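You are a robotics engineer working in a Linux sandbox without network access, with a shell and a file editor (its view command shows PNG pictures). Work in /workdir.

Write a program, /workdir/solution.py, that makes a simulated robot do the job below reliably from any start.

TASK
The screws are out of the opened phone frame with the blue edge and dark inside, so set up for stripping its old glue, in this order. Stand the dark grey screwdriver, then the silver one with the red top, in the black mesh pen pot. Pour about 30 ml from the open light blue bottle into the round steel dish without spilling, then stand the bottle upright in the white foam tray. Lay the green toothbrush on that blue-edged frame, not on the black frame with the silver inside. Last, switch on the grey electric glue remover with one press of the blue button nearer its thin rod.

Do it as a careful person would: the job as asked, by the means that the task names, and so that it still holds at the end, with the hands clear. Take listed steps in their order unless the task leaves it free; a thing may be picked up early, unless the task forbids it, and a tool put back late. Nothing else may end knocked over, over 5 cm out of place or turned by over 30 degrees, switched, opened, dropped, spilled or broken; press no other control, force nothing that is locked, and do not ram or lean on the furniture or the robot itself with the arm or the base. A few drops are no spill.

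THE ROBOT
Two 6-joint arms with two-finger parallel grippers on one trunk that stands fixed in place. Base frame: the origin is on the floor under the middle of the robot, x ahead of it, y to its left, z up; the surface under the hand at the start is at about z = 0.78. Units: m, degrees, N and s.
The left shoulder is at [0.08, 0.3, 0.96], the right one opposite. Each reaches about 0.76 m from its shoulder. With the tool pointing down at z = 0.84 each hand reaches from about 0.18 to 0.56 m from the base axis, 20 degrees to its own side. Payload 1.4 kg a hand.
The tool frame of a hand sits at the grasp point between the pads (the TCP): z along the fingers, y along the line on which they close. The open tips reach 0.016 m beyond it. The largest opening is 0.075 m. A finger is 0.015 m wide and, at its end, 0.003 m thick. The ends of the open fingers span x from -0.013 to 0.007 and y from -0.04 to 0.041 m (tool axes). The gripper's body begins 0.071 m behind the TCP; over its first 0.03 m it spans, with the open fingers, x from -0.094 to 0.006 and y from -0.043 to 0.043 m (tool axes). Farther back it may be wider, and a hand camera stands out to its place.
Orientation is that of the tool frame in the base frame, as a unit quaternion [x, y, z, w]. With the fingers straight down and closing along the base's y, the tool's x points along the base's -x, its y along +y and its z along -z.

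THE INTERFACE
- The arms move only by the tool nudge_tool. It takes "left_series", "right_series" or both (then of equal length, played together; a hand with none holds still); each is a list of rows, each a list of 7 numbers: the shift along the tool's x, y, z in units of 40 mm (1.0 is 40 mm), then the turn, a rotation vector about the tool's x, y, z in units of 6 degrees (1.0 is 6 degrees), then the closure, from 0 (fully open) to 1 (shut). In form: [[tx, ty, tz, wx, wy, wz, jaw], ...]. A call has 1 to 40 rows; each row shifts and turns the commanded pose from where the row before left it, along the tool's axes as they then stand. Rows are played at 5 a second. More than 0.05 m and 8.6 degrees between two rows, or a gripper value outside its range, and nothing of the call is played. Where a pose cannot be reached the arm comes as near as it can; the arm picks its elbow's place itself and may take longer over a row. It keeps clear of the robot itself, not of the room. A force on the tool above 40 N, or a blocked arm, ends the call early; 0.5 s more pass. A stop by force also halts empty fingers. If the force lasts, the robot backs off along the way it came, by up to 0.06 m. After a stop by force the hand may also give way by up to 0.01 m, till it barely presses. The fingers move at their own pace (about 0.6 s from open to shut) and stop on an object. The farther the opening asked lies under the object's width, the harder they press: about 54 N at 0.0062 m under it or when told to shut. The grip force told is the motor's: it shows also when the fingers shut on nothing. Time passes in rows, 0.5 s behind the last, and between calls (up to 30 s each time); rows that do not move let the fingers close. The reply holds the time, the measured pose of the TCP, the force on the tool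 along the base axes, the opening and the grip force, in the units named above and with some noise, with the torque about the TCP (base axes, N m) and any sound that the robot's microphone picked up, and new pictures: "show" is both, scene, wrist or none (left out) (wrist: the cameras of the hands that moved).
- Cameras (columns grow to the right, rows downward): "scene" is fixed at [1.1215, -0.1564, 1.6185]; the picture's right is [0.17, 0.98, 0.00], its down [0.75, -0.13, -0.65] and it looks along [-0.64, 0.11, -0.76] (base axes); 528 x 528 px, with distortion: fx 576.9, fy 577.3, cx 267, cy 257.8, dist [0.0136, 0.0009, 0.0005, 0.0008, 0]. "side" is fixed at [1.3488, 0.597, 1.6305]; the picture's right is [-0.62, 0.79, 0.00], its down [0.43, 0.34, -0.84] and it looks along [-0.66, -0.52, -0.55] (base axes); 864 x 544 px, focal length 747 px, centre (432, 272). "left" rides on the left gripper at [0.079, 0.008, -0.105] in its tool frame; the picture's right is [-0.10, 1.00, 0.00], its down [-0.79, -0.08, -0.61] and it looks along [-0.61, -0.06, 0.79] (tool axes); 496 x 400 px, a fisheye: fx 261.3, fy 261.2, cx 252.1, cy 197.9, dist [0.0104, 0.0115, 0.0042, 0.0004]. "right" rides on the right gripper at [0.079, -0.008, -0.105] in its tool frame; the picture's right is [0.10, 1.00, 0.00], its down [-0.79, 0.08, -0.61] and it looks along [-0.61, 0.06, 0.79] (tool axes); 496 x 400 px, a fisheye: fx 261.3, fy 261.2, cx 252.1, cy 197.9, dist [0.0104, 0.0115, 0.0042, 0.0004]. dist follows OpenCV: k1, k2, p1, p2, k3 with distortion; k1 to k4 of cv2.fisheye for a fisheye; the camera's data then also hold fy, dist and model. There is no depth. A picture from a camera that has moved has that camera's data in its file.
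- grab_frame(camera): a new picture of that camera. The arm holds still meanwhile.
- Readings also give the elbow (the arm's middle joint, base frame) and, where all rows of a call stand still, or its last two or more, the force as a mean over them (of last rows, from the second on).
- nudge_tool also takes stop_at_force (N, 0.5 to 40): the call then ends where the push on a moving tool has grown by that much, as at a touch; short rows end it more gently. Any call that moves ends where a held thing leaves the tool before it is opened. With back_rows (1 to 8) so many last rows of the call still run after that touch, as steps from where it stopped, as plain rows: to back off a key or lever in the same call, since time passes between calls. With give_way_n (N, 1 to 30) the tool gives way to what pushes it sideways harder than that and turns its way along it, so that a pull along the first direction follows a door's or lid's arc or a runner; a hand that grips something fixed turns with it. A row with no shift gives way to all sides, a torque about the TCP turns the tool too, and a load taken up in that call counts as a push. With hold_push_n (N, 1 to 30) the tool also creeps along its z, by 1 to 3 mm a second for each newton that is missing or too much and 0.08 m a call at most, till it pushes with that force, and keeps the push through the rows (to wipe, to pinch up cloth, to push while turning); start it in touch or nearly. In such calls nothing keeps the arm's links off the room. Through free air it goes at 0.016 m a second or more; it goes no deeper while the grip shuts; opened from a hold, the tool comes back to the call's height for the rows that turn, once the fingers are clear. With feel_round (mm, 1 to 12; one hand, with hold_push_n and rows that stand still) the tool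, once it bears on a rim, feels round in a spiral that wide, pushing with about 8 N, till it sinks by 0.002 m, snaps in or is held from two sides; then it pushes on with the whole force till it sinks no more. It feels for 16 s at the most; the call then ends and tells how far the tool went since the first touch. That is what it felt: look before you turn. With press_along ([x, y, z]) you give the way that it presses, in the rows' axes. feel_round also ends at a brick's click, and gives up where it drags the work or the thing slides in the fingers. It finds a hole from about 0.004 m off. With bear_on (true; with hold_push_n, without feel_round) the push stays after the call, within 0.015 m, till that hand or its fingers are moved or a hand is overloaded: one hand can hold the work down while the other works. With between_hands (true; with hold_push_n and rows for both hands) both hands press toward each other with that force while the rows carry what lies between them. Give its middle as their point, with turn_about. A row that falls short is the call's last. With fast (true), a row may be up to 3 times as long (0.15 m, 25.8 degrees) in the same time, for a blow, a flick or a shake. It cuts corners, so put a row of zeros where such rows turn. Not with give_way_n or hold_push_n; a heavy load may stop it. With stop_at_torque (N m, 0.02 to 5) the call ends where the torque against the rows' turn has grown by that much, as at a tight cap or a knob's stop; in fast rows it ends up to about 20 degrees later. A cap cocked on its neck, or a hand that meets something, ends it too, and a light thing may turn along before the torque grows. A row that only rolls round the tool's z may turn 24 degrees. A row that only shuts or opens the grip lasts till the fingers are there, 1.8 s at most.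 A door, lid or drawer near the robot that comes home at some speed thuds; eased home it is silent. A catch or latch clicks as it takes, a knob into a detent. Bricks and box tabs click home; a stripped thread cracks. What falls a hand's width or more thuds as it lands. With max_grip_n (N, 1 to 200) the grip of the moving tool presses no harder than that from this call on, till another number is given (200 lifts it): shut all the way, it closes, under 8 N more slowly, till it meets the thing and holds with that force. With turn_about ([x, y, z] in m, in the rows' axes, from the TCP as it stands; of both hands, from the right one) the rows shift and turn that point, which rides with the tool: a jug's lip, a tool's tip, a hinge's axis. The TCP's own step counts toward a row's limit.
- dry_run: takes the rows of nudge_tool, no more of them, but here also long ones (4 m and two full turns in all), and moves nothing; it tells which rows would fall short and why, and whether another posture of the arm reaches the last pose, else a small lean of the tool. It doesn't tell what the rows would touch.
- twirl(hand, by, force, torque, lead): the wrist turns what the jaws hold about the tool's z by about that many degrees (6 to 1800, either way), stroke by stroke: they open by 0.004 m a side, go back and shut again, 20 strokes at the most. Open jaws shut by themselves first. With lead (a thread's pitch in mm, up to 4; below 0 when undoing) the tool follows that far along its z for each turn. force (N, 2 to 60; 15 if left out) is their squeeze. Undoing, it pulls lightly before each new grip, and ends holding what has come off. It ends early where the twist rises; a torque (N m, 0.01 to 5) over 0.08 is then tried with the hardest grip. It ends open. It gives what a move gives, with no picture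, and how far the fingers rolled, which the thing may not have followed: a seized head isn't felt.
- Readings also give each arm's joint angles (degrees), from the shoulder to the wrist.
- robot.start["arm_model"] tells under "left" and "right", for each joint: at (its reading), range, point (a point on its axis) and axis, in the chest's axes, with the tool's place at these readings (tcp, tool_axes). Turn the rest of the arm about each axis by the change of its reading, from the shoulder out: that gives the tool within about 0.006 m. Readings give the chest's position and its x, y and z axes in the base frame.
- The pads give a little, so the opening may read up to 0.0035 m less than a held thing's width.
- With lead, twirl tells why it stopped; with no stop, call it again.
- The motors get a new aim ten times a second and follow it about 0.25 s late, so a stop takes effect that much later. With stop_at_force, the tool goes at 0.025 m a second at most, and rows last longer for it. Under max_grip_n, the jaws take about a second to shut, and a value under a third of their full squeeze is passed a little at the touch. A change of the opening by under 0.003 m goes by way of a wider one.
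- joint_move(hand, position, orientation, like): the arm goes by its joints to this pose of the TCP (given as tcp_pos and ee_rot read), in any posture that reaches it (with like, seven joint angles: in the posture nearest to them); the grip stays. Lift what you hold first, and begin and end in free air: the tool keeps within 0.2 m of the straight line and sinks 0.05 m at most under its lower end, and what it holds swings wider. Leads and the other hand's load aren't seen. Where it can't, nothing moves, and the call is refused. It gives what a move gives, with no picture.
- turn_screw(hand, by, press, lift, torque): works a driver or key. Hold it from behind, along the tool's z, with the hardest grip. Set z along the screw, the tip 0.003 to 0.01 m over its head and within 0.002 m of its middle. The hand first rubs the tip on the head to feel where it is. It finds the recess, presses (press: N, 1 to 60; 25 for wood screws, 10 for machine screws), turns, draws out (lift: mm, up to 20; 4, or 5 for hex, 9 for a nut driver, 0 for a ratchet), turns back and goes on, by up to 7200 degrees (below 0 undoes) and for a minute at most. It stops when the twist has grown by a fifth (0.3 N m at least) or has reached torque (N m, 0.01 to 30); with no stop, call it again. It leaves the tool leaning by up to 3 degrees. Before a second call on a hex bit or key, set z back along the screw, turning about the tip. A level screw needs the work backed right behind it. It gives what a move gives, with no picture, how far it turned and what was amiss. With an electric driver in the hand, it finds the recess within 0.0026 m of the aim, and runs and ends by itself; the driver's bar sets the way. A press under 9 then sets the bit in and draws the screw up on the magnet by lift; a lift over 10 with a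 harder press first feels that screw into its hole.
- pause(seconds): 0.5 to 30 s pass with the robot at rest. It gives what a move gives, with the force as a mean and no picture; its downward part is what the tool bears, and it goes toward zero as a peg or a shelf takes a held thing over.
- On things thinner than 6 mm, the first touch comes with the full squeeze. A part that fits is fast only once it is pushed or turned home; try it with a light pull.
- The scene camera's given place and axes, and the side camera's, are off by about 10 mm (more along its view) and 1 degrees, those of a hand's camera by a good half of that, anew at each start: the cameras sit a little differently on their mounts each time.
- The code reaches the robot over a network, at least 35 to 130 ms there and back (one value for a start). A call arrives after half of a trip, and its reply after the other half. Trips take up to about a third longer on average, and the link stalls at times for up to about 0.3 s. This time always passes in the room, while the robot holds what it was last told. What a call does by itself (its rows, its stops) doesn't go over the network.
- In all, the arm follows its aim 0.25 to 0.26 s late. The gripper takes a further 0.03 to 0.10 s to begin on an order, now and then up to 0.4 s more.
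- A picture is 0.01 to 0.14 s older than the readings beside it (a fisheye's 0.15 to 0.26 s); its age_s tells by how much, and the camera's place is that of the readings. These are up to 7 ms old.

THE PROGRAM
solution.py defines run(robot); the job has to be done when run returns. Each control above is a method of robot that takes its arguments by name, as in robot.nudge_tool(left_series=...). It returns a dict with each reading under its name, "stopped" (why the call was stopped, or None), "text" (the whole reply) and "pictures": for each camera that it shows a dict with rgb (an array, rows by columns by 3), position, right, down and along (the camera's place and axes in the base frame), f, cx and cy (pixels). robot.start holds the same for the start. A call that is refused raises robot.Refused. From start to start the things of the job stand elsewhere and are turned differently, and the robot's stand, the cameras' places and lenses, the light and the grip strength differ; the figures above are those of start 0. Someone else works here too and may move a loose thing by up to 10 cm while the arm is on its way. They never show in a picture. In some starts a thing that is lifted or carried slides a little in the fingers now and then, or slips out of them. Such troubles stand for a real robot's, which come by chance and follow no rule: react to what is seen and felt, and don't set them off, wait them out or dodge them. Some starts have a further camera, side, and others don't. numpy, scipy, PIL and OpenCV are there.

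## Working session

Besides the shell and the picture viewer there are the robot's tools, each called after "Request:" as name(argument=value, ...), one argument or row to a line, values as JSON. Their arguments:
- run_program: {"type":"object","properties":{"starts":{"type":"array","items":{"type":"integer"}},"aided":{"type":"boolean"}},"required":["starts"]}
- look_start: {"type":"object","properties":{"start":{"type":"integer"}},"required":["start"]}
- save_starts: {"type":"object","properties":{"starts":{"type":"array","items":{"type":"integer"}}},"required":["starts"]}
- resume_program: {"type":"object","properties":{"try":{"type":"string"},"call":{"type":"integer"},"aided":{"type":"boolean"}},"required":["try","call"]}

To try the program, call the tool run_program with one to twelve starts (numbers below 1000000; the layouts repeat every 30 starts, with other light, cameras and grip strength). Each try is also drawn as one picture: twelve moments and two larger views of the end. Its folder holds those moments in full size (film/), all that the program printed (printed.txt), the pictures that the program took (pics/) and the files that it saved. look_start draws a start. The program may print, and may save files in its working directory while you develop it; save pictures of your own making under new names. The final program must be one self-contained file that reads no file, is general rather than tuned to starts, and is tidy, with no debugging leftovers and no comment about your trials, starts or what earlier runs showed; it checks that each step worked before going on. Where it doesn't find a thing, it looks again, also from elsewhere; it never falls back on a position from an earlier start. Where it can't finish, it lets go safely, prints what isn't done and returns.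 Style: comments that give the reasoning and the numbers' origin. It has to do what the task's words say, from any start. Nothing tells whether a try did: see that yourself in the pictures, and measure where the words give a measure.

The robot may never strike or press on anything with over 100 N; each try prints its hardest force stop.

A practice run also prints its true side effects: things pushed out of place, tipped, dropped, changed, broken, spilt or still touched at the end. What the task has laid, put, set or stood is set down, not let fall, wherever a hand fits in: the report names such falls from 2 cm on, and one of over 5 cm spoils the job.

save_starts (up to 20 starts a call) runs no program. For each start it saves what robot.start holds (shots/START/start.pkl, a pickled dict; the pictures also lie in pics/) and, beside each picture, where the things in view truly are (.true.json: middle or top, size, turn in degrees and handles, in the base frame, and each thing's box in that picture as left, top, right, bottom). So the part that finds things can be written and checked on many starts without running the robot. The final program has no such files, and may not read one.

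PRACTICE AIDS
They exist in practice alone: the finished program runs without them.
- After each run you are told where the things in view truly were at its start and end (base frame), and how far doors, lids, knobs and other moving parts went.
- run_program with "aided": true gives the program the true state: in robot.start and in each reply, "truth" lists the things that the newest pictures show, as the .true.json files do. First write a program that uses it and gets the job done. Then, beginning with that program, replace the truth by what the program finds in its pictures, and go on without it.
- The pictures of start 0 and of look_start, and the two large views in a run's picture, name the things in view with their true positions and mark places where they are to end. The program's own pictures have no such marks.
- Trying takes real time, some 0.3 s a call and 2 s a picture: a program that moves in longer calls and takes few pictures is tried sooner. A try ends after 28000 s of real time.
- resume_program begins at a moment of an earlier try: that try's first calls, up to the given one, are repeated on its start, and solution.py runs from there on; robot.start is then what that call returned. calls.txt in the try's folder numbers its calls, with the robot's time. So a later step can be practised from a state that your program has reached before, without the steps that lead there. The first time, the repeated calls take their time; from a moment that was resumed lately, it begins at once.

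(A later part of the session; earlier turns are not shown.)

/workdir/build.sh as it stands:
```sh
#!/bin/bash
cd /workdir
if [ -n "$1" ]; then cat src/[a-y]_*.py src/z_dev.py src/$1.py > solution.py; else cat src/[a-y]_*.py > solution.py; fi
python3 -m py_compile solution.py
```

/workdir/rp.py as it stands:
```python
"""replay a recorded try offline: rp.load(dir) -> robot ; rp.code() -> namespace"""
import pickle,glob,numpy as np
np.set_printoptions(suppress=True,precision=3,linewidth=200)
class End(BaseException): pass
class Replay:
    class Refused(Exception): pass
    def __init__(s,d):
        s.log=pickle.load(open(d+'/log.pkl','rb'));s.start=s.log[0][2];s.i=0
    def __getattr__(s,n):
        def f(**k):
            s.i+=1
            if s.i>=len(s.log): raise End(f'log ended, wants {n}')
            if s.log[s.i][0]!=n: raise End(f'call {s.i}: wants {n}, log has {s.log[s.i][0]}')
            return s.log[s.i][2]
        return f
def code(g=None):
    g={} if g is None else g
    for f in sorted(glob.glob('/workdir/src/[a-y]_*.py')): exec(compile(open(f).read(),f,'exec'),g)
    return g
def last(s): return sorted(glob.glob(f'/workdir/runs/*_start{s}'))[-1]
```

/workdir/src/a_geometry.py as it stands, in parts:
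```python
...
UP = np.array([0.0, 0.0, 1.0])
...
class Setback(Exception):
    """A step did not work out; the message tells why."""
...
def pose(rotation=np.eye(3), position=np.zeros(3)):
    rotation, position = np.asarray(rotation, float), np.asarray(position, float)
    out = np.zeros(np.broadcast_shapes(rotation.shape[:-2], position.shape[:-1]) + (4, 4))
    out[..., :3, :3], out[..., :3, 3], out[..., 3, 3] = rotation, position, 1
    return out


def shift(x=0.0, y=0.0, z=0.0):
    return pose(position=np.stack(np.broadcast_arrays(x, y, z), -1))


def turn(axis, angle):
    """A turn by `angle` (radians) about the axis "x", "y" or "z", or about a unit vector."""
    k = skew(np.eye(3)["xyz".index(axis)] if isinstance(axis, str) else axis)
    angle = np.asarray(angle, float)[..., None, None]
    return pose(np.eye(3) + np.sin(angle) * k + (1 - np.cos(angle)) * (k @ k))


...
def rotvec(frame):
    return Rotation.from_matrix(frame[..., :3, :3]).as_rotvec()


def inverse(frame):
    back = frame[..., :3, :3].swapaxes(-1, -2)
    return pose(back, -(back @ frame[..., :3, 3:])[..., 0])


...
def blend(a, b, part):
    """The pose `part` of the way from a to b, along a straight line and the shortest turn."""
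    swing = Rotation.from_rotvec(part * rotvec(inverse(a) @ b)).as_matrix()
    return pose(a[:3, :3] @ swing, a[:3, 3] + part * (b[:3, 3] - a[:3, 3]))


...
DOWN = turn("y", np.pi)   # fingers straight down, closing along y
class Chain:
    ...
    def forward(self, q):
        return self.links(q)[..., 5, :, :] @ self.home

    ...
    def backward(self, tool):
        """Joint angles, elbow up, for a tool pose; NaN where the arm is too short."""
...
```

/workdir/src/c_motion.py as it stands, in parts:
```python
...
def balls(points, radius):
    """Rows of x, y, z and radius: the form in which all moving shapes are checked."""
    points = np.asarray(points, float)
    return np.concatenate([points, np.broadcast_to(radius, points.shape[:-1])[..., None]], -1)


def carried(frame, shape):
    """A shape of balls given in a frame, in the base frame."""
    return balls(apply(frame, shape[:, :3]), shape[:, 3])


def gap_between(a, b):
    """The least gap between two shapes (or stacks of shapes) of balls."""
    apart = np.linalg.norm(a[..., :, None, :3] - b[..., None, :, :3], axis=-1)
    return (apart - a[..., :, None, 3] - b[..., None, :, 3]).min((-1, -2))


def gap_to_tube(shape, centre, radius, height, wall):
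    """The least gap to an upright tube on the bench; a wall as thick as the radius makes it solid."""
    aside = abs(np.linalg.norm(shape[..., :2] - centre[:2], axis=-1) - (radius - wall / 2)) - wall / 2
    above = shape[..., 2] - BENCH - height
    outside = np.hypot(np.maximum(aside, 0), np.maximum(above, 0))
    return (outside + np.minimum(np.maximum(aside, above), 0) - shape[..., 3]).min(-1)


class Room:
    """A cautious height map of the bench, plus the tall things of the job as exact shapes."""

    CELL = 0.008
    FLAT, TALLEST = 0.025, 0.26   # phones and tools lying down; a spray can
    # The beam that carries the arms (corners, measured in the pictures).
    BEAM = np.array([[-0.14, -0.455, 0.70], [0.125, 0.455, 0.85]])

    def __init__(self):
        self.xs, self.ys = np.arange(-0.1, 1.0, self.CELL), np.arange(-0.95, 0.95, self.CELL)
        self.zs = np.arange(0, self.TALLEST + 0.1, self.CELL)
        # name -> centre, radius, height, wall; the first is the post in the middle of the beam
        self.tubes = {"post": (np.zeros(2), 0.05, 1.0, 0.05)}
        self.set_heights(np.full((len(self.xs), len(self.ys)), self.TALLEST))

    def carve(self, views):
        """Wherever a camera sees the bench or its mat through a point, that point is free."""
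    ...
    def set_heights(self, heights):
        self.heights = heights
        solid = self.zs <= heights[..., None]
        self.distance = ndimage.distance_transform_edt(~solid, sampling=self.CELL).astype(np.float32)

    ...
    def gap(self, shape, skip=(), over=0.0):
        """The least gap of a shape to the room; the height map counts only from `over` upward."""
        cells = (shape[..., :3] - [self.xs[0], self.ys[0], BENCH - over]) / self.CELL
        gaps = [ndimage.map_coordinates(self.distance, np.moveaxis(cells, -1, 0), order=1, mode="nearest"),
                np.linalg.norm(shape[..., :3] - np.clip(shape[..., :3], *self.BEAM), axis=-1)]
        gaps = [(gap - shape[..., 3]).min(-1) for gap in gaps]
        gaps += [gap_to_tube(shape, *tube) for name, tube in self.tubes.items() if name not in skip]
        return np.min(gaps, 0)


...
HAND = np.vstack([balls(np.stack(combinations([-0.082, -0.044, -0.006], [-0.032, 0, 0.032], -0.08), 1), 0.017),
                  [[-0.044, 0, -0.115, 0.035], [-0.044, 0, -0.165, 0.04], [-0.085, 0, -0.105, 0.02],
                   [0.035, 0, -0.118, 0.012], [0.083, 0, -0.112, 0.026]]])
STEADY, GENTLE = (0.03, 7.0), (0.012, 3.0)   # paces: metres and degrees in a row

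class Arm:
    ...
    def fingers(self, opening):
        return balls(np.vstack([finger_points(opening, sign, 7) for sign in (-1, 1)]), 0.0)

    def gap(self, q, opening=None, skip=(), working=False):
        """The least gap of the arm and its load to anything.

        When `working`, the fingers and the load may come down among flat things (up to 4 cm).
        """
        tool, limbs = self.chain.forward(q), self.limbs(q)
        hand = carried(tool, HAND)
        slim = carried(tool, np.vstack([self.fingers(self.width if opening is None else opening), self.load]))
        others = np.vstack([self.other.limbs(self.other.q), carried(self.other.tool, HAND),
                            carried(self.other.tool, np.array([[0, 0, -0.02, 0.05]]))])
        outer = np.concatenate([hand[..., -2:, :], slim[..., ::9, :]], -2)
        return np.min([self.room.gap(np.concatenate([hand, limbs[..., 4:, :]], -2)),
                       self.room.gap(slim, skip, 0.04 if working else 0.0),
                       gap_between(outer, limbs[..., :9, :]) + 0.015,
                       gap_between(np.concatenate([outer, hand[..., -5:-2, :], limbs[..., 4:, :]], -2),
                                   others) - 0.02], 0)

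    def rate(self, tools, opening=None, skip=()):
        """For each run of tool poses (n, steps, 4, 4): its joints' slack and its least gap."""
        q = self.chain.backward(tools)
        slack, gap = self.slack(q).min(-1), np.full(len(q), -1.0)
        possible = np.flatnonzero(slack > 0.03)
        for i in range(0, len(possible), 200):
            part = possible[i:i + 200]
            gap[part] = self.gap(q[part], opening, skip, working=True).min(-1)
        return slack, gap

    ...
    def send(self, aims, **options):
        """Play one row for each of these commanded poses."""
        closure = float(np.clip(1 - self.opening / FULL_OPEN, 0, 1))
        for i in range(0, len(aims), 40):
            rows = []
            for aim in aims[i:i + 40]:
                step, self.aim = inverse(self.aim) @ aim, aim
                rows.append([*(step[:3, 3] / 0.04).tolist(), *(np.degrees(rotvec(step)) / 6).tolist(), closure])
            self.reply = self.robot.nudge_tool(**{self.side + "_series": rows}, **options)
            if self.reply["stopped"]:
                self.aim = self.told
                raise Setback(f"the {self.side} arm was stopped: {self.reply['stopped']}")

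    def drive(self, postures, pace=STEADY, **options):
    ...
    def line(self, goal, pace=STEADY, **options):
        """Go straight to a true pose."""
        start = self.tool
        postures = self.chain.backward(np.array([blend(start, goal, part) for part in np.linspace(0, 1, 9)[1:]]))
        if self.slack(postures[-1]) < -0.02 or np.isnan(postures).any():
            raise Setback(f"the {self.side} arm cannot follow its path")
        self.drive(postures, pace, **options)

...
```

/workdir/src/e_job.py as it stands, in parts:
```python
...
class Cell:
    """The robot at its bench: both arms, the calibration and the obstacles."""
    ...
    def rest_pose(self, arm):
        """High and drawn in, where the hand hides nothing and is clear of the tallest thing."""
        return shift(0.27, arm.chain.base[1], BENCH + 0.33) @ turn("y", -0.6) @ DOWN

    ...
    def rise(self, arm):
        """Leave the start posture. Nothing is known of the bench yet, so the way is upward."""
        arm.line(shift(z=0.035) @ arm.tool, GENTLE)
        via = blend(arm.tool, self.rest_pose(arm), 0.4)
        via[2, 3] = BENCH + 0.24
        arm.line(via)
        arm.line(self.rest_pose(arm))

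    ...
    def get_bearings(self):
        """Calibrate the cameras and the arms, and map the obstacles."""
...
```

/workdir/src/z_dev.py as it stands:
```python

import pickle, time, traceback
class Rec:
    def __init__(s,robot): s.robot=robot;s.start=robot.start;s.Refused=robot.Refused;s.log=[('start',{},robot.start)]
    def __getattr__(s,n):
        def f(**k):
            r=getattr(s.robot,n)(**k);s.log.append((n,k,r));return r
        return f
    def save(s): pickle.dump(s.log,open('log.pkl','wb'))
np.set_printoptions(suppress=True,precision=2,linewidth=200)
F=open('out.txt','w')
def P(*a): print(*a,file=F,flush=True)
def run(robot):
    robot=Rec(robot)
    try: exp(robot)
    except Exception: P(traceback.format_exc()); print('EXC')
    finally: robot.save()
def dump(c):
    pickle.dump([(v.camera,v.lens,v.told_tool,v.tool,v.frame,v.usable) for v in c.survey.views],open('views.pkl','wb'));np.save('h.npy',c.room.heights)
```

```bash
cd /workdir; cat > t_probe.py <<'E'
import rp,re,pickle,collections;rp.code(globals())
r=rp.Replay('runs/009_start0');c=Cell(r);a=c.arms['right']
out=pickle.load(open('runs/009_start0/probe.pkl','rb'))
print(collections.Counter(re.sub(r'[-\d.]+','#',t)[:150] for _,t in out).most_common(8))
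for _,t in out[:60]:
    if 'body' in t: print(t);break
bad=[];good=[]
for run,t in out:
    m=re.search(r'row (\d+): ([^;]*)',t)
    if m:
        k=int(m[1])
        if 'body' in m[2] or 'itself' in m[2]: bad.append(run[k])
        good+=list(run[1:k])
    else: good+=list(run[1:])
bad,good=np.array(bad),np.array(good);print(len(bad),len(good));np.savez('probe.npz',bad=bad,good=good)
def feats(q):
    tool,limbs=a.chain.forward(q),a.limbs(q);hand=carried(tool,HAND);fing=carried(tool,a.fingers(.075))
    al=np.concatenate([hand,fing,limbs[:,-1:]],1)
    col=balls(np.c_[np.full(4,.06),np.full(4,-.3),np.linspace(.86,.96,4)],.045)[None]
    beam=lambda s:(np.linalg.norm(s[...,:3]-np.clip(s[...,:3],*Room.BEAM),axis=-1)-s[...,3]).min(-1)
    return np.c_[beam(al),gap_between(al,col),gap_between(al,limbs[:,:4]),gap_between(np.concatenate([hand[:,-2:],fing],1),limbs[:,4:9]),gap_to_tube(np.concatenate([al,limbs],1),np.zeros(2),.03,1,.03)]
fb,fg=feats(bad),feats(good)
print(np.percentile(fg,[0,.1,1,5],axis=0));k=fb.argmin(1)
for j in range(5):
    if (k==j).any(): print(j,(k==j).sum(),np.percentile(fb[k==j,j],[0,25,50,75,95,100]))
E
python3 t_probe.py
```

```text
[('every row is in reach', 242), ("right hand would fall short: row #, #, #, #, #, #, #, #, #, #, #, #, # (row #: the arm would meet the robot's body; short by # m and # degrees; no cle", 20), ("right hand would fall short: row #, #, #, #, #, #, #, #, #, #, #, #, #, #, # (row #: the arm would meet the robot's body; short by # m and # degrees; ", 19), ("right hand would fall short: row #, #, #, #, #, #, #, #, #, #, #, #, #, #, #, #, # (row #: the arm would meet the robot's body; short by # m and # deg", 15), ("right hand would fall short: row #, #, #, #, #, #, #, #, #, #, #, #, #, #, #, # (row #: the arm would meet the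 robot's body; short by # m and # degree", 14), ("right hand would fall short: row #, #, #, #, #, #, #, #, #, #, #, #, #, #, #, #, #, # (row #: the arm would meet the robot's body; short by # m and # ", 13), ("right hand would fall short: row #, #, #, #, #, #, #, #, #, #, #, #, #, # (row #: the arm would meet the robot's body; short by # m and # degrees; no ", 13), ("right hand would fall short: row #, #, #, #, #, #, #, #, #, #, # (row #: the arm would meet the robot's body; short by # m and # degrees; no clear pos", 13)]
right hand would fall short: row 23, 24, 25, 26, 27, 28, 29, 30, 31, 32, 33, 34, 35, 36, 37, 38, 39, 40 (row 23: the arm would meet the robot's body; short by 0.006 m and 2.0 degrees; no clear posture reaches the last pose from here)
258 16891
[[-0.021 -0.004 -0.014  0.002 -0.038]
 [ 0.     0.005 -0.008  0.017 -0.014]
 [ 0.02   0.021  0.005  0.036  0.034]
 [ 0.052  0.046  0.026  0.057  0.111]]
0 141 [-0.026  0.008  0.022  0.03   0.036  0.046]
1 9 [-0.004  0.005  0.007  0.011  0.02   0.02 ]
2 93 [-0.018 -0.006  0.003  0.007  0.023  0.031]
3 1 [0.018 0.018 0.018 0.018 0.018 0.018]
4 14 [-0.036 -0.02  -0.014 -0.013  0.012  0.025]
```

```bash
cd /workdir; cat > t_probe2.py <<'E'
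import rp;rp.code(globals())
r=rp.Replay('runs/009_start0');c=Cell(r);a=c.arms['right']
D=np.load('probe.npz');bad,good=D['bad'],D['good']
def parts(q):
    tool,limbs=a.chain.forward(q),a.limbs(q);hand=carried(tool,HAND);fing=carried(tool,a.fingers(.075))
    return hand,fing,limbs
def feats(Pp,p):
    hand,fing,limbs=Pp;hand=hand.copy();fing=fing.copy();fing[...,3]+=p[5];hand[:,-1,3]+=p[6]
    al=np.concatenate([hand,fing[:,::3],limbs[:,-1:]],1)
    col=balls(np.c_[np.full(4,.06),np.full(4,-.3),np.linspace(.86,.96,4)],p[3])[None]
    B=np.array([[-.14,-p[1],.6],[p[0],p[1],p[2]]])
    beam=lambda s:(np.linalg.norm(s[...,:3]-np.clip(s[...,:3],*B),axis=-1)-s[...,3]).min(-1)
    return np.c_[beam(al),gap_between(al,col),gap_between(al,limbs[:,:4])-p[4],gap_to_tube(np.concatenate([al,limbs],1),np.zeros(2),p[7],1,p[7])]
p0=np.array([.125,.455,.85,.045,0,0,0,.03])
fg=feats(parts(good),p0).min(1);good=good[fg<.06];print(len(good))
PB,PG=parts(bad),parts(good[::2])
def res(p):
    b,g=feats(PB,p).min(1),feats(PG,p).min(1)
    return np.r_[3*np.maximum(b,0),np.minimum(g,0),.05*(p-p0)]
o=optimize.least_squares(res,p0+[.02,.01,.02,.01,.01,.003,.003,0],diff_step=None,max_nfev=30);p=o.x;print(p)
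fb,fg=feats(PB,p),feats(PG,p);k=fb.argmin(1)
print(np.percentile(fg,[0,1,5],axis=0))
for j in range(4):
    if (k==j).any(): print(j,(k==j).sum(),np.percentile(fb[k==j,j],[0,25,50,75,95,100]))
E
python3 t_probe2.py
```

```text
4304
[ 0.171  0.446  0.871  0.045  0.016 -0.    -0.016  0.008]
[[-0.012  0.008 -0.022 -0.004]
 [-0.003  0.019 -0.007  0.026]
 [ 0.     0.033  0.003  0.069]]
0 172 [-0.026 -0.005  0.     0.     0.     0.005]
2 77 [-0.03  -0.012 -0.008 -0.002  0.005  0.008]
3 9 [-0.016 -0.003 -0.002 -0.002  0.001  0.001]
```

```bash
cd /workdir; python3 - <<'E'
p='src/c_motion.py';s=open(p).read()
s=s.replace('''    # The beam that carries the arms (corners, measured in the pictures).
    BEAM = np.array([[-0.14, -0.455, 0.70], [0.125, 0.455, 0.85]])

''','\n')
s=s.replace('''        gaps = [ndimage.map_coordinates(self.distance, np.moveaxis(cells, -1, 0), order=1, mode="nearest"),
                np.linalg.norm(shape[..., :3] - np.clip(shape[..., :3], *self.BEAM), axis=-1)]
        gaps = [(gap - shape[..., 3]).min(-1) for gap in gaps]
''','''        distance = ndimage.map_coordinates(self.distance, np.moveaxis(cells, -1, 0), order=1, mode="nearest")
        gaps = [(distance - shape[..., 3]).min(-1)]
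''')
a=s.index('    def gap(self, q, opening');b=s.index('    def rate(')
s=s[:a]+'''    def gap(self, q, opening=None, skip=(), working=False):
        """The least gap of the arm and its load to anything; -1 where the robot would balk.

        When `working`, the fingers and the load may come down among flat things (up to 4 cm).
        """
        tool, limbs = self.chain.forward(q), self.limbs(q)
        hand = carried(tool, HAND)
        slim = carried(tool, np.vstack([self.fingers(self.width if opening is None else opening), self.load]))
        whole = np.concatenate([hand, slim[..., ::3, :], limbs[..., -1:, :]], -2)
        to_beam = np.linalg.norm(whole[..., :3] - np.clip(whole[..., :3], *BEAM), axis=-1) - whole[..., 3]
        own = np.min([to_beam.min(-1), gap_between(whole, limbs[..., :4, :]) - 0.02,
                      gap_between(whole[..., len(HAND) - 1:-1, :], limbs[..., 4:9, :]) - 0.015], 0)
        others = np.vstack([self.other.limbs(self.other.q), carried(self.other.tool, HAND[-5:]),
                            carried(self.other.tool, np.array([[0, 0, -0.02, 0.05]]))])
        gap = np.min([self.room.gap(np.concatenate([hand, limbs[..., 4:, :]], -2)),
                      self.room.gap(slim, skip, 0.04 if working else 0.0),
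                      gap_between(np.concatenate([whole, limbs[..., 4:, :]], -2), others) - 0.02], 0)
        return np.where(own > 0, gap, -1)

'''+s[b:]
s=s.replace('''STEADY, GENTLE =''','''# Two corners of the beam that carries the arms, with the berth that the robot gives it (by dry runs).
BEAM = np.array([[-0.17, -0.45, 0.6], [0.175, 0.45, 0.875]])
STEADY, GENTLE =''')
s=s.replace('''            if self.reply["stopped"]:
                self.aim = self.told
                raise Setback(f"the {self.side} arm was stopped: {self.reply['stopped']}")
''','''            trouble = self.reply["stopped"] or next((key for key in self.reply if "out of reach" in key), None)
            if trouble:
                self.aim = self.told
                raise Setback(f"the {self.side} arm did not finish its move ({trouble})")
''')
open(p,'w').write(s)
p='src/e_job.py';s=open(p).read()
s=s.replace('''        arm.line(shift(z=0.035) @ arm.tool, GENTLE)
''','''        upright = pose(DOWN[:3, :3], arm.tool[:3, 3] + 0.05 * UP)   # takes the camera away from the shoulder
        arm.line(blend(arm.tool, upright, 0.8), GENTLE)
''').replace("via = blend(arm.tool, self.rest_pose(arm), 0.4)","via = blend(arm.tool, self.rest_pose(arm), 0.35)")
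open(p,'w').write(s)
E
cat > mock.py <<'E'
"""kinematic stand-in for planning tests (no pictures beyond the start's)"""
import pickle,copy,numpy as np,rp
class Mock:
    class Refused(Exception): pass
    def __init__(s,n,g):
        s.g=g;s.start=pickle.load(open(f'/workdir/shots/{n}/start.pkl','rb'));s.r=dict(s.start);s.trace=[]
        s.ch={k:g['Chain'](s.start,k) for k in ('left','right')}
    def nudge_tool(s,**k):
        g=s.g;R=g['Rotation'];r=dict(s.r)
        for side in('left','right'):
            if side+'_series' not in k: continue
            T=g['pose'](R.from_quat(r[side+'_ee_rot']).as_matrix(),r[side+'_tcp_pos'])
            for row in k[side+'_series']:
                row=np.array(row);assert np.linalg.norm(row[:3])<=1.25 and np.linalg.norm(row[3:6])<=8.6/6
                T=T@g['twist'](np.r_[np.radians(row[3:6]*6),row[:3]*.04]);s.trace.append((side,s.ch[side].backward(T)))
            r[side+'_tcp_pos']=T[:3,3];r[side+'_ee_rot']=R.from_matrix(T[:3,:3]).as_quat();r[side+'_grip_width']=.075*(1-row[6])
            r[side+'_joint angles']=np.insert(np.degrees(s.ch[side].backward(T)),2,0)
        s.r=r;return r
E
cat > t_dbg.py <<'E'
import rp,mock;rp.code(globals())
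for s in (0,12,13,15):
    m=mock.Mock(s,globals());c=Cell(m);c.room.set_heights(c.room.heights*0)
    for a in c.arms.values():
        m.trace=[];c.rise(a)
    print(s,a.gap(np.array([q for _,q in m.trace])))
E
python3 t_dbg.py; ./build.sh z_exp
```

```text
0 [0.098 0.108 0.118 0.128 0.152 0.175 0.199 0.223 0.216 0.212 0.21  0.211 0.21 ]
12 [0.099 0.109 0.119 0.129 0.152 0.176 0.199 0.212 0.21  0.21  0.211 0.21 ]
13 [0.089 0.099 0.109 0.119 0.137 0.158 0.18  0.202 0.223 0.235 0.222 0.214 0.21  0.21  0.21 ]
15 [-1.    -1.    -1.    -1.    -1.    -1.    -1.    -1.    -1.    -1.    -1.     0.122  0.147  0.172  0.197  0.208  0.209  0.21   0.21   0.21 ]
```

Request:
run_program(
  starts=[13,15,19],
)

```text
start 13: the program ran to its end; ended at 188 s after 120 calls; force stops 0; side effects: none; picture: runs/010_start13/film.png
truly, at the start (base frame, m): grey precision screwdriver middle [0.345, 0.264, 0.787], turned 125.0 degrees; pen pot middle [0.34, 0.123, 0.829], turned -142.0 degrees; silver precision screwdriver middle [0.436, 0.362, 0.786], turned -148.0 degrees; alcohol bottle middle [0.585, -0.217, 0.841], turned -161.0 degrees; steel screw dish middle [0.59, -0.07, 0.792], turned -90.0 degrees; foam screen tray top [0.67, -0.22, 0.784], turned -90.0 degrees; cleaning toothbrush middle [0.478, 0.268, 0.786], turned -56.0 degrees; blue phone frame middle [0.398, -0.03, 0.786], turned -123.0 degrees; glue remover power button middle [0.404, -0.121, 0.807], slid to -0.0 (shut 0.0, open 0.002); alcohol bottle cap middle [0.53, -0.27, 0.788], turned -90.0 degrees; grey screwdriver swivel top middle [0.379, 0.215, 0.789], turned to -0.0 degrees (shut 0.0, open 360.0); peeled screen film middle [0.461, -0.213, 0.78], its own corners [[0.386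, -0.167, 0.78], [0.378, -0.233, 0.78], [0.538, -0.265, 0.78], [0.541, -0.193, 0.781]], 100% lying open; opening pick middle [0.593, -0.269, 0.78], turned 60.0 degrees; contact cleaner can middle [0.396, -0.397, 0.896], turned 154.0 degrees; opening pick middle [0.602, -0.309, 0.78], turned -70.0 degrees; black phone frame middle [0.383, -0.294, 0.784], turned -90.0 degrees
truly, at the end (base frame, m): grey precision screwdriver middle [0.345, 0.264, 0.787], turned 125.0 degrees; pen pot middle [0.34, 0.123, 0.829], turned -142.0 degrees; silver precision screwdriver middle [0.436, 0.362, 0.786], turned -148.0 degrees; alcohol bottle middle [0.585, -0.217, 0.841], turned -161.0 degrees; steel screw dish middle [0.59, -0.07, 0.792], turned -90.0 degrees; foam screen tray top [0.67, -0.22, 0.784], turned -90.0 degrees; cleaning toothbrush middle [0.478, 0.268, 0.786], turned -56.0 degrees; blue phone frame middle [0.398, -0.03, 0.786], turned -123.0 degrees; glue remover power button middle [0.404, -0.121, 0.807], slid to -0.0 (shut 0.0, open 0.002); contact cleaner spray button middle [0.396, -0.397, 1.021], slid to -0.0 (shut 0.0, open 0.002); contact cleaner can middle [0.396, -0.397, 0.896], turned 154.0 degrees; black phone frame middle [0.383, -0.294, 0.784], turned -90.0 degrees; grey screwdriver swivel top middle [0.379, 0.215, 0.789], turned to -0.0 degrees (shut 0.0, open 360.0); glue remover speed button middle [0.363, -0.123, 0.807], slid to -0.0 (shut 0.0, open 0.002); electric glue remover middle [0.371, -0.123, 0.794], turned 3.0 degrees; peeled screen film middle [0.461, -0.213, 0.78], its own corners [[0.386, -0.167, 0.78], [0.378, -0.233, 0.78], [0.538, -0.265, 0.78], [0.541, -0.193, 0.781]], 100% lying open
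truly, parts that move: glue remover power button slides from 0 (shut) to 2 (open) mm: -0 at the start, -0 to -0 on the way, -0 at the end; grey screwdriver swivel top turns from 0 (shut) to 360 (open) degrees: -0 at the start, -0 to -0 on the way, -0 at the end; contact cleaner spray button slides from 0 (shut) to 2 (open) mm: -0 at the start, -0 to -0 on the way, -0 at the end; glue remover speed button slides from 0 (shut) to 2 (open) mm: -0 at the start, -0 to -0 on the way, -0 at the end; glue remover rod turns from 0 (shut) to 360 (open) degrees: 0 at the start, 0 to 0 on the way, 0 at the end; silver screwdriver swivel top turns from 0 (shut) to 360 (open) degrees: -0 at the start, -0 to -0 on the way, -0 at the end; screen heater dial turns from 0 (shut) to 180 (open) degrees: 0 at the start, 0 to 0 on the way, 0 at the end; tweezers spring leg turns from 0 (shut) to 3 (open) degrees: -0 at the start, -0 to -0 on the way, -0 at the end

start 15: the program ran to its end; ended at 1 s after 1 calls; force stops 0; side effects: none; picture: runs/010_start15/film.png
truly, at the start (base frame, m): grey precision screwdriver middle [0.395, -0.163, 0.787], turned 80.0 degrees; pen pot middle [0.296, -0.272, 0.829], turned -20.0 degrees; silver precision screwdriver middle [0.528, -0.158, 0.786], turned 167.0 degrees; alcohol bottle middle [0.252, -0.626, 0.841], turned -44.0 degrees; steel screw dish middle [0.332, -0.573, 0.792], turned -135.0 degrees; foam screen tray top [0.283, -0.735, 0.784], turned -135.0 degrees; cleaning toothbrush middle [0.492, -0.255, 0.786], turned -101.0 degrees; blue phone frame middle [0.224, -0.406, 0.786], turned -169.0 degrees; work mat middle [0.225, -0.424, 0.781], turned -135.0 degrees; grey screwdriver swivel top middle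 [0.385, -0.222, 0.789], turned to -0.0 degrees (shut 0.0, open 360.0); electric glue remover middle [0.139, -0.449, 0.793], turned -42.0 degrees; glue remover rod middle [0.216, -0.517, 0.794], turned to 0.0 degrees (shut 0.0, open 360.0); tweezers spring leg middle [0.353, -0.489, 0.785], turned to -0.0 degrees (shut 0.0, open 3.0); steel tweezers middle [0.356, -0.488, 0.781], turned -164.0 degrees; orange rubber band middle [0.44, -0.409, 0.782]; orange rubber band middle [0.43, -0.437, 0.781]
truly, at the end (base frame, m): grey precision screwdriver middle [0.395, -0.163, 0.787], turned 80.0 degrees; pen pot middle [0.296, -0.272, 0.829], turned -20.0 degrees; silver precision screwdriver middle [0.528, -0.158, 0.786], turned 167.0 degrees; alcohol bottle middle [0.252, -0.626, 0.841], turned -44.0 degrees; steel screw dish middle [0.332, -0.573, 0.792], turned -135.0 degrees; foam screen tray top [0.283, -0.735, 0.784], turned -135.0 degrees; cleaning toothbrush middle [0.492, -0.255, 0.786], turned -101.0 degrees; blue phone frame middle [0.224, -0.406, 0.786], turned -169.0 degrees; work mat middle [0.225, -0.424, 0.781], turned -135.0 degrees; grey screwdriver swivel top middle [0.385, -0.222, 0.789], turned to -0.0 degrees (shut 0.0, open 360.0); electric glue remover middle [0.139, -0.449, 0.793], turned -42.0 degrees; glue remover rod middle [0.216, -0.517, 0.794], turned to 0.0 degrees (shut 0.0, open 360.0); tweezers spring leg middle [0.353, -0.489, 0.785], turned to -0.0 degrees (shut 0.0, open 3.0); steel tweezers middle [0.356, -0.488, 0.781], turned -164.0 degrees; orange rubber band middle [0.44, -0.409, 0.782]; orange rubber band middle [0.43, -0.437, 0.781]
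truly, parts that move: grey screwdriver swivel top turns from 0 (shut) to 360 (open) degrees: -0 at the start, -0 to -0 on the way, -0 at the end; glue remover rod turns from 0 (shut) to 360 (open) degrees: 0 at the start, 0 to 0 on the way, 0 at the end; tweezers spring leg turns from 0 (shut) to 3 (open) degrees: -0 at the start, -0 to -0 on the way, -0 at the end
EXC

start 19: the program ran to its end; ended at 189 s after 120 calls; force stops 0; side effects: none; picture: runs/010_start19/film.png
truly, at the start (base frame, m): grey precision screwdriver middle [0.389, 0.153, 0.787], turned 16.0 degrees; pen pot middle [0.412, 0.072, 0.829], turned 5.0 degrees; silver precision screwdriver middle [0.486, 0.312, 0.786], turned -148.0 degrees; alcohol bottle middle [0.633, -0.207, 0.841], turned -107.0 degrees; steel screw dish middle [0.64, -0.12, 0.792], turned -90.0 degrees; foam screen tray top [0.72, -0.27, 0.784], turned -90.0 degrees; cleaning toothbrush middle [0.528, 0.218, 0.786], turned -56.0 degrees; blue phone frame middle [0.448, -0.08, 0.786], turned -123.0 degrees; glue remover power button middle [0.454, -0.171, 0.807], slid to -0.0 (shut 0.0, open 0.002); black phone frame middle [0.433, -0.344, 0.784], turned -90.0 degrees; glue remover speed button middle [0.413, -0.173, 0.807], slid to -0.0 (shut 0.0, open 0.002); contact cleaner can middle [0.446, -0.447, 0.896], turned 154.0 degrees; electric glue remover middle [0.421, -0.173, 0.794], turned 3.0 degrees; peeled screen film middle [0.511, -0.263, 0.78], its own corners [[0.436, -0.217, 0.78], [0.428, -0.283, 0.78], [0.588, -0.315, 0.78], [0.591, -0.243, 0.781]], 100% lying open; screen glue tube middle [0.517, 0.366, 0.79], turned -138.0 degrees; silver screwdriver swivel top middle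 [0.544, 0.347, 0.789], turned to -0.0 degrees (shut 0.0, open 360.0)
truly, at the end (base frame, m): grey precision screwdriver middle [0.389, 0.153, 0.787], turned 16.0 degrees; pen pot middle [0.412, 0.072, 0.829], turned 5.0 degrees; silver precision screwdriver middle [0.486, 0.312, 0.786], turned -148.0 degrees; alcohol bottle middle [0.633, -0.207, 0.841], turned -107.0 degrees; steel screw dish middle [0.64, -0.12, 0.792], turned -90.0 degrees; foam screen tray top [0.72, -0.27, 0.784], turned -90.0 degrees; cleaning toothbrush middle [0.528, 0.218, 0.786], turned -56.0 degrees; blue phone frame middle [0.448, -0.08, 0.786], turned -123.0 degrees; glue remover power button middle [0.454, -0.171, 0.807], slid to -0.0 (shut 0.0, open 0.002); contact cleaner spray button middle [0.446, -0.447, 1.021], slid to -0.0 (shut 0.0, open 0.002); contact cleaner can middle [0.446, -0.447, 0.896], turned 154.0 degrees; glue remover speed button middle [0.413, -0.173, 0.807], slid to -0.0 (shut 0.0, open 0.002); black phone frame middle [0.433, -0.344, 0.784], turned -90.0 degrees; grey screwdriver swivel top middle [0.332, 0.136, 0.788], turned to -0.0 degrees (shut 0.0, open 360.0); electric glue remover middle [0.421, -0.173, 0.794], turned 3.0 degrees; phone middle [0.445, 0.46, 0.784], turned -82.0 degrees
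truly, parts that move: glue remover power button slides from 0 (shut) to 2 (open) mm: -0 at the start, -0 to -0 on the way, -0 at the end; glue remover speed button slides from 0 (shut) to 2 (open) mm: -0 at the start, -0 to -0 on the way, -0 at the end; silver screwdriver swivel top turns from 0 (shut) to 360 (open) degrees: -0 at the start, -0 to -0 on the way, -0 at the end; glue remover rod turns from 0 (shut) to 360 (open) degrees: 0 at the start, 0 to 0 on the way, 0 at the end; contact cleaner spray button slides from 0 (shut) to 2 (open) mm: -0 at the start, -0 to -0 on the way, -0 at the end; grey screwdriver swivel top turns from 0 (shut) to 360 (open) degrees: -0 at the start, -0 to -0 on the way, -0 at the end; tweezers spring leg turns from 0 (shut) to 3 (open) degrees: -0 at the start, -0 to -0 on the way, -0 at the end; screen heater dial turns from 0 (shut) to 180 (open) degrees: 0 at the start, 0 to 0 on the way, 0 at the end
```

```bash
cd /workdir; cat runs/010_start13/out.txt | sed 's/np.float64//g'| cut -c1-260; tail -3 runs/010_start15/out.txt; python3 - <<'E'
import rp
r=rp.Replay(rp.last(15))
print({k:v for k,v in r.log[1][2].items() if 'reach' in k},r.log[1][1])
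E
```

```text
160.6310477256775 [235 250  94  74 138 112 249 193  63  99  96 162  87 219  92 127  82 125] [ 1.43 -0.22 -1.22  0.39  1.42  0.47 -1.62 -0.12]
left 0 [0.35 0.57 0.8 ]
arrive err mm [-0.06 -0.83  3.85] lag [-0.14  0.2   0.53 -0.9  -0.13  0.  ] F [1.6, -0.3, 0.7]
recal dz -0.004119238577793283
line err mm [1.93 1.96 7.1 ] lag [-0.08  0.72  0.58 -0.59 -0.2   0.09] F [-1.4, -3.6, 1.6]
settle err mm [-0.46 -0.8  -0.63] lag [-0.18  0.69  0.44 -0.59 -0.38  0.02] F [0.2, -1.3, 1.3]
settle err mm [-0.86 -1.01 -1.32] lag [-0.25  0.55  0.3  -0.64 -0.49 -0.  ] F [-3.2, -2.4, 0.6]
settle err mm [ 0.54 -0.19 -1.52] lag [-0.24  0.43  0.16 -0.3  -0.32 -0.06] F [3.0, 1.8, 0.5]
settle err mm [ 0.24 -0.19 -1.42] lag [-0.23  0.26  0.1  -0.12 -0.2  -0.12] F [2.5, 1.8, -0.3]
  down [(13.1, 0.2), (12.3, 2.2), (10.3, 2.2), (8.3, 2.2), (6.0, 2.2), (3.3, 3.3), (1.3, 1.5), (-1.1, 3.3), (-1.3, 3.1), (-1.3, 4.7), (-1.4, 5.1)]
end err mm [ 1.85  1.47 -1.4 ] lag [-0.18  1.62  0.89 -1.69 -0.1  -0.06] F [-0.2, -0.2, 5.1]
left 25 [0.45 0.12 0.79]
arrive err mm [ 2.05 -0.25 -4.77] lag [ 0.14 -1.47  1.25 -0.68  0.12 -0.08] F [3.7, -2.2, -0.1]
recal dz -0.38182902676464625
line err mm [ 2.56 -0.47  5.34] lag [ 0.02  0.41  0.67 -0.72 -0.23 -0.27] F [0.1, -1.1, 2.6]
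settle err mm [ 0.19  0.7  -0.72] lag [ 0.14  0.38  0.52 -0.48 -0.16 -0.19] F [-1.8, 1.4, 2.0]
settle err mm [ 0.1   0.31 -0.72] lag [ 0.2   0.32  0.39 -0.26 -0.09 -0.04] F [-1.9, 1.1, 1.1]
settle err mm [ 0.1   0.01 -0.72] lag [ 0.21  0.25  0.3  -0.05 -0.04  0.06] F [-3.0, 1.6, 0.5]
settle err mm [ 0.1   0.01 -0.72] lag [0.23 0.17 0.21 0.16 0.01 0.17] F [-2.6, 1.4, 0.6]
  down [(13.1, 0.4), (12.1, 2.9), (10.0, 2.0), (8.1, 1.3), (5.3, 1.8), (3.2, 1.8), (-0.4, 2.5), (-0.5, 3.4), (-0.7, 5.6), (-0.8, 6.3), (-1.0, 9.2)]
end err mm [ 0.41 -0.83 -0.97] lag [ 0.15  1.68  1.23 -2.48  0.    0.09] F [-0.3, 1.0, 9.2]
right 0 [ 0.33 -0.19  0.8 ]
arrive err mm [ 0.67 -1.27  2.49] lag [ 0.28  0.71 -0.26  0.13 -0.06 -0.2 ] F [-4.1, -3.1, 0.2]
recal dz -0.4242308586436261
line err mm [ 0.95 -0.4   3.8 ] lag [ 0.13  0.93 -0.23 -0.   -0.07 -0.15] F [-2.0, -1.2, 2.5]
settle err mm [-1.57 -0.64 -1.42] lag [ 0.17  0.75 -0.43  0.04 -0.06 -0.27] F [-1.1, -2.2, 1.2]
settle err mm [-1.27 -0.43 -0.93] lag [ 0.22  0.68 -0.63  0.11  0.05 -0.24] F [-2.0, -1.6, 0.9]
settle err mm [ 1.42  0.4  -0.64] lag [ 0.31  0.34 -0.28  0.12  0.11 -0.32] F [-5.4, -2.7, 0.5]
settle err mm [ 1.62  0.5  -0.54] lag [ 0.36  0.07  0.02  0.23  0.15 -0.29] F [-1.9, -0.9, -0.1]
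  down [(13.8, 2.0), (12.2, 2.1), (9.9, 2.3), (7.4, 1.4), (5.0, 1.9), (2.7, 0.9), (-0.1, 3.1), (-2.0, 3.5), (-2.0, 3.8), (-2.1, 4.5), (-2.3, 7.2)]
end err mm [ 2.64  1.99 -2.32] lag [ 0.17  1.45  0.99 -2.01  0.12 -0.37] F [-0.2, -0.3, 7.2]
right 25 [0.45 0.09 0.79]
arrive err mm [-0.47 -2.23  4.99] lag [ 0.23  1.39 -1.55  0.61  0.29 -0.08] F [-6.9, -7.0, -2.3]
recal dz -0.4241022864024391
line err mm [1.01 1.1  7.4 ] lag [ 0.05  0.88 -0.15  0.01  0.12 -0.09] F [-8.2, -9.9, 0.6]
settle err mm [ 0.07  0.05 -0.71] lag [ 0.08  0.73 -0.01 -0.02  0.18 -0.25] F [1.1, 0.5, 1.2]
settle err mm [-0.22 -0.76 -2.6 ] lag [ 0.14  0.54 -0.18  0.17  0.21 -0.23] F [1.1, 1.3, 1.0]
settle err mm [-0.82 -0.76 -2.79] lag [ 0.15  0.44 -0.6   0.49  0.25 -0.16] F [3.5, 3.7, -0.4]
settle err mm [-0.72 -0.56 -0.8 ] lag [ 0.16  0.29 -0.42  0.17  0.34 -0.08] F [-4.6, -4.0, 0.7]
  down [(14.1, 0.0), (13.1, 1.2), (11.9, 1.5), (8.5, 0.9), (8.8, 0.6), (6.3, 1.5), (4.4, 1.0), (1.7, 0.8), (1.1, 2.8), (1.3, 2.4), (1.0, 5.3)]
end err mm [1.4  2.51 0.96] lag [ 0.06  1.27  0.84 -1.24  0.2  -0.12] F [3.1, 1.9, 5.3]
    raise Setback(f"the {self.side} arm did not finish its move ({trouble})")
<run_path>.Setback: the left arm did not finish its move (left hand out of reach, approached as far as the arm can)

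{'left hand out of reach, approached as far as the arm can': "row 1 (row 1: the arm would meet the robot's body; short by 0.003 m and 3.0 degrees)"} {'left_series': [[-0.05004699035316973, 0.014243662716414973, -0.06570208791960852, 0.07364228335962716, 0.44946895958904176, -0.1617846393598265, 0.0], [-0.04978084523999671, 0.014331878387383035, -0.0649711206984066, 0.07147889459155368, 0.4499956348252519, -0.16152684312927193, 0.0], [-0.04797576726923436, 0.013222416236599588, -0.066027424311349, 0.07006709653746983, 0.450180844419337, -0.16167437647771857, 0.0], [-0.04229828594402851, 0.011486254345882685, -0.07158634523389829, 0.07323712943396203, 0.4496880238630348, -0.16164456580955916, 0.0], [-0.04051984666024189, 0.01045453217458775, -0.0719032885487303, 0.07157519973533609, 0.4499420431819558, -0.16165626795962082, 0.0], [-0.03829649424510195, 0.009417136968706274, -0.07305830261892798, 0.07052183218252459, 0.44998629776616555, -0.16204705419039275, 0.0], [-0.0325841841018748, 0.00791881170869313, -0.07661175428980982, 0.0728551398935075, 0.44983995806630794, -0.16137719042238477, 0.0], [-0.030300867317895053, 0.006956805324345727, -0.07722454035067328, 0.07164250934007403, 0.4499135621335569, -0.16172431936746454, 0.0], [-0.027778088987978622, 0.006028995769116752, -0.0782725278297508, 0.07086353413060947, 0.4498779920355163, -0.16221258841829367, 0.0], [-0.021927309928310157, 0.004746214857580255, -0.08033126077442443, 0.07256737028657216, 0.44992348087155176, -0.16126841016232935, 0.0], [-0.019320807181426314, 0.0039029596890519103, -0.08091258493085618, 0.07168931740683457, 0.4498966373493609, -0.16175887591744811, 0.0], [-0.01660864023655534, 0.0031102649176592556, -0.08174041987036307, 0.07111572905677198, 0.44982251413381236, -0.16226123964496297, 0.0]]}
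```

```bash
cd /workdir
cat > src/z_probe.py <<'E'
def exp(robot):
    c=Cell(robot);a=c.arms['right']
    for pit in (-.6,-.3,0,.3):
        o=[]
        for dx in (0,.01,.02,.035,.05,.08):
            goal=pose((turn('y',-pit)@a.tool)[:3,:3],a.tool[:3,3]+[dx,0,.04])
            Ts=np.array([blend(a.tool,goal,p) for p in np.linspace(0,1,11)]);st=inverse(Ts[:-1])@Ts[1:]
            r=robot.dry_run(right_series=np.c_[st[:,:3,3]/.04,np.degrees(rotvec(st))/6,np.zeros(10)].tolist())
            o.append(r['text'][28:50] if 'short' in r['text'] else 'ok')
        P(pit,o)
E
./build.sh z_probe; grep -c . runs/010_start19/out.txt; grep -E "^(left|right|1)|down" runs/010_start19/out.txt | sed 's/np.float64//g'| cut -c1-200
```

```text
41
156.1320288181305 [232 209  76  76 138  92 242 141  77 105  82  92  82 153 113 135  73  98] [ 1.75  0.34 -0.66  0.19  1.83  0.72 -0.73 -0.03]
left 0 [0.37 0.25 0.8 ]
  down [(13.6, 0.1), (11.6, 1.1), (10.4, 0.8), (7.8, 1.7), (5.5, 2.6), (2.4, 1.3), (0.5, 3.4), (0.2, 4.0), (0.0, 5.5), (-0.2, 6.7), (-0.3, 7.7)]
left 25 [0.46 0.16 0.79]
  down [(13.4, 0.6), (12.5, 1.2), (10.5, 1.7), (9.3, 2.1), (8.0, 0.3), (5.8, 3.0), (3.0, 2.8), (2.2, 3.5), (1.9, 4.2), (1.7, 5.8), (1.4, 9.0)]
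right 0 [ 0.36 -0.23  0.8 ]
  down [(13.6, 1.2), (12.9, 1.3), (9.7, 2.7), (7.9, 1.4), (4.8, 1.2), (2.3, 2.4), (0.4, 3.2), (0.2, 3.3), (-0.0, 5.7), (-0.3, 7.8), (-0.5, 8.2)]
right 25 [0.53 0.02 0.79]
  down [(17.2, 1.1), (17.3, 0.7), (15.6, 2.3), (11.8, 1.2), (10.5, 1.9), (8.6, 1.7), (5.7, 1.4), (3.2, 0.3), (1.0, 5.5), (0.9, 2.8), (0.8, 3.4)]
```

Request:
run_program(
  starts=[15],
)

```text
start 15: the program ran to its end; ended at 2 s after 24 calls; force stops 0; side effects: none; picture: runs/011_start15/film.png
truly, at the start (base frame, m): grey precision screwdriver middle [0.395, -0.163, 0.787], turned 80.0 degrees; pen pot middle [0.296, -0.272, 0.829], turned -20.0 degrees; silver precision screwdriver middle [0.528, -0.158, 0.786], turned 167.0 degrees; alcohol bottle middle [0.252, -0.626, 0.841], turned -44.0 degrees; steel screw dish middle [0.332, -0.573, 0.792], turned -135.0 degrees; foam screen tray top [0.283, -0.735, 0.784], turned -135.0 degrees; cleaning toothbrush middle [0.492, -0.255, 0.786], turned -101.0 degrees; blue phone frame middle [0.224, -0.406, 0.786], turned -169.0 degrees; work mat middle [0.225, -0.424, 0.781], turned -135.0 degrees; grey screwdriver swivel top middle [0.385, -0.222, 0.789], turned to -0.0 degrees (shut 0.0, open 360.0); electric glue remover middle [0.139, -0.449, 0.793], turned -42.0 degrees; glue remover rod middle [0.216, -0.517, 0.794], turned to 0.0 degrees (shut 0.0, open 360.0); tweezers spring leg middle [0.353, -0.489, 0.785], turned to -0.0 degrees (shut 0.0, open 3.0); steel tweezers middle [0.356, -0.488, 0.781], turned -164.0 degrees; orange rubber band middle [0.44, -0.409, 0.782]; orange rubber band middle [0.43, -0.437, 0.781]
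truly, at the end (base frame, m): grey precision screwdriver middle [0.395, -0.163, 0.787], turned 80.0 degrees; pen pot middle [0.296, -0.272, 0.829], turned -20.0 degrees; silver precision screwdriver middle [0.528, -0.158, 0.786], turned 167.0 degrees; alcohol bottle middle [0.252, -0.626, 0.841], turned -44.0 degrees; steel screw dish middle [0.332, -0.573, 0.792], turned -135.0 degrees; foam screen tray top [0.283, -0.735, 0.784], turned -135.0 degrees; cleaning toothbrush middle [0.492, -0.255, 0.786], turned -101.0 degrees; blue phone frame middle [0.224, -0.406, 0.786], turned -169.0 degrees; work mat middle [0.225, -0.424, 0.781], turned -135.0 degrees; grey screwdriver swivel top middle [0.385, -0.222, 0.789], turned to -0.0 degrees (shut 0.0, open 360.0); electric glue remover middle [0.139, -0.449, 0.793], turned -42.0 degrees; glue remover rod middle [0.216, -0.517, 0.794], turned to 0.0 degrees (shut 0.0, open 360.0); tweezers spring leg middle [0.353, -0.489, 0.785], turned to -0.0 degrees (shut 0.0, open 3.0); steel tweezers middle [0.356, -0.488, 0.781], turned -164.0 degrees; orange rubber band middle [0.44, -0.409, 0.782]; orange rubber band middle [0.43, -0.437, 0.781]
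truly, parts that move: grey screwdriver swivel top turns from 0 (shut) to 360 (open) degrees: -0 at the start, -0 to -0 on the way, -0 at the end; glue remover rod turns from 0 (shut) to 360 (open) degrees: 0 at the start, 0 to 0 on the way, 0 at the end; tweezers spring leg turns from 0 (shut) to 3 (open) degrees: -0 at the start, -0 to -0 on the way, -0 at the end
```

```bash
cd /workdir; cat runs/011_start15/out.txt; ls runs/011_start15/film | head -3
```

```text
-0.6 [' row 1, 2, 3, 4, 5, 6,', ' row 1, 2, 3, 4, 5, 6,', ' row 1, 2, 3, 4, 5, 6,', ' row 1, 2, 3, 4, 5, 6,', ' row 1, 2, 3, 4, 5, 6,', ' row 1 (row 1: the arm']
-0.3 [' row 2, 3, 4, 5, 6, 7,', ' row 2, 3, 4, 5, 6, 7,', ' row 2, 3, 4, 5, 6, 7,', ' row 2, 3, 4, 5, 6, 7,', ' row 2, 3, 4, 5, 6, 7,', 'ok']
0 [' row 2, 3, 4, 5, 6, 7,', ' row 2, 3, 4, 5, 6, 7,', ' row 2, 3, 4, 5, 6, 7,', ' row 2 (row 2: the arm', 'ok', 'ok']
0.3 ['ok', 'ok', 'ok', 'ok', 'ok', 'ok']
00_0s.png
01_0s.png
02_0s.png
```

View /workdir/shots/15/pics/000_right.png

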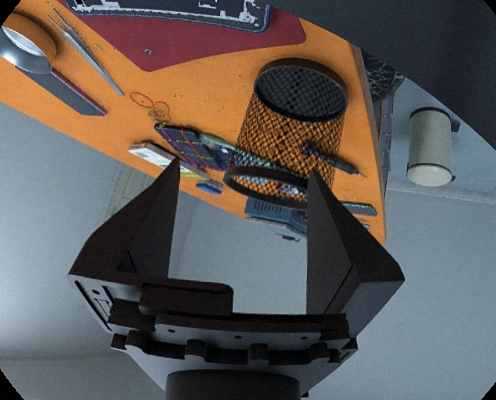

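```bash
cd /workdir; cat > t_dbg.py <<'E'
import rp,mock;rp.code(globals())
for s in (0,12,13,15):
    m=mock.Mock(s,globals());c=Cell(m);a=c.arms['right']
    T=pose((turn('y',-.3*(s==15))@a.tool)[:3,:3],a.tool[:3,3]+[0,0,.04])
    run=np.linspace(a.chain.backward(T),a.chain.backward(c.rest_pose(a)),7);F=a.chain.forward(run)
    print(s,F[:,0,3],F[:,2,3],np.degrees(run[:,3]))
E
python3 t_dbg.py
cat > t_prof.py <<'E'
import rp,cProfile,pstats;rp.code(globals())
r=rp.Replay('runs/010_start19');c=Cell(r)
cProfile.run('c.get_bearings()','p.out');pstats.Stats('p.out').sort_stats('cumtime').print_stats(22)
E
python3 t_prof.py | cut -c1-150 | tail -28
```

```text
0 [0.394 0.384 0.368 0.348 0.325 0.299 0.27 ] [0.924 0.965 1.002 1.036 1.065 1.09  1.11 ] [68.954 69.981 71.008 72.034 73.061 74.088 75.114]
12 [0.307 0.312 0.312 0.308 0.3   0.287 0.27 ] [0.925 0.957 0.989 1.021 1.052 1.082 1.11 ] [62.673 64.748 66.823 68.898 70.972 73.047 75.122]
13 [0.497 0.475 0.444 0.404 0.36  0.314 0.27 ] [0.915 0.974 1.025 1.064 1.092 1.107 1.11 ] [84.637 83.048 81.459 79.87  78.281 76.692 75.103]
15 [0.249 0.245 0.244 0.246 0.252 0.26  0.27 ] [0.92  0.957 0.993 1.027 1.058 1.086 1.11 ] [32.502 39.598 46.694 53.79  60.887 67.983 75.079]
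   Ordered by: cumulative time
   List reduced from 467 to 22 due to restriction <22>

   ncalls  tottime  percall  cumtime  percall filename:lineno(function)
        1    0.000    0.000   23.524   23.524 {built-in method builtins.exec}
        1    0.000    0.000   23.524   23.524 <string>:1(<module>)
        1    0.001    0.001   23.524   23.524 /workdir/src/e_job.py:71(get_bearings)
       18    0.009    0.000   19.460    1.081 /workdir/src/b_survey.py:127(add)
        4    0.011    0.003   18.589    4.647 /workdir/src/e_job.py:39(look_round)
       45    0.116    0.003    9.912    0.220 /workdir/src/b_survey.py:256(_solve)
      179    0.192    0.001    8.038    0.045 /workdir/src/b_survey.py:192(_match)
      162    6.813    0.042    6.813    0.042 {built-in method scipy.sparse.linalg._dsolve._superlu.gssv}
     6283    5.196    0.001    5.196    0.001 {matchTemplate}
    14152    0.143    0.000    4.799    0.000 /workdir/src/b_survey.py:54(sample)
    14669    2.737    0.000    3.915    0.000 /workdir/src/b_survey.py:36(pixels)
    12566    0.193    0.000    2.517    0.000 /workdir/src/b_survey.py:178(_patches)
       18    0.018    0.001    2.494    0.139 /workdir/src/b_survey.py:212(_spawn)
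        3    0.251    0.084    1.923    0.641 /workdir/src/c_motion.py:45(carve)
      197    0.171    0.001    1.591    0.008 /workdir/src/b_survey.py:184(_sees)
      162    0.028    0.000    1.033    0.006 /workdir/src/b_survey.py:242(_view_slopes)
        2    0.001    0.000    1.012    0.506 /workdir/src/b_survey.py:146(find_tips)
     1537    0.016    0.000    0.739    0.000 /workdir/src/b_survey.py:117(place)
    32352    0.307    0.000    0.732    0.000 /workdir/src/a_geometry.py:45(turn)
     1327    0.010    0.000    0.728    0.001 /workdir/src/b_survey.py:109(correct)
     4073    0.166    0.000    0.722    0.000 /workdir/src/a_geometry.py:114(links)
```

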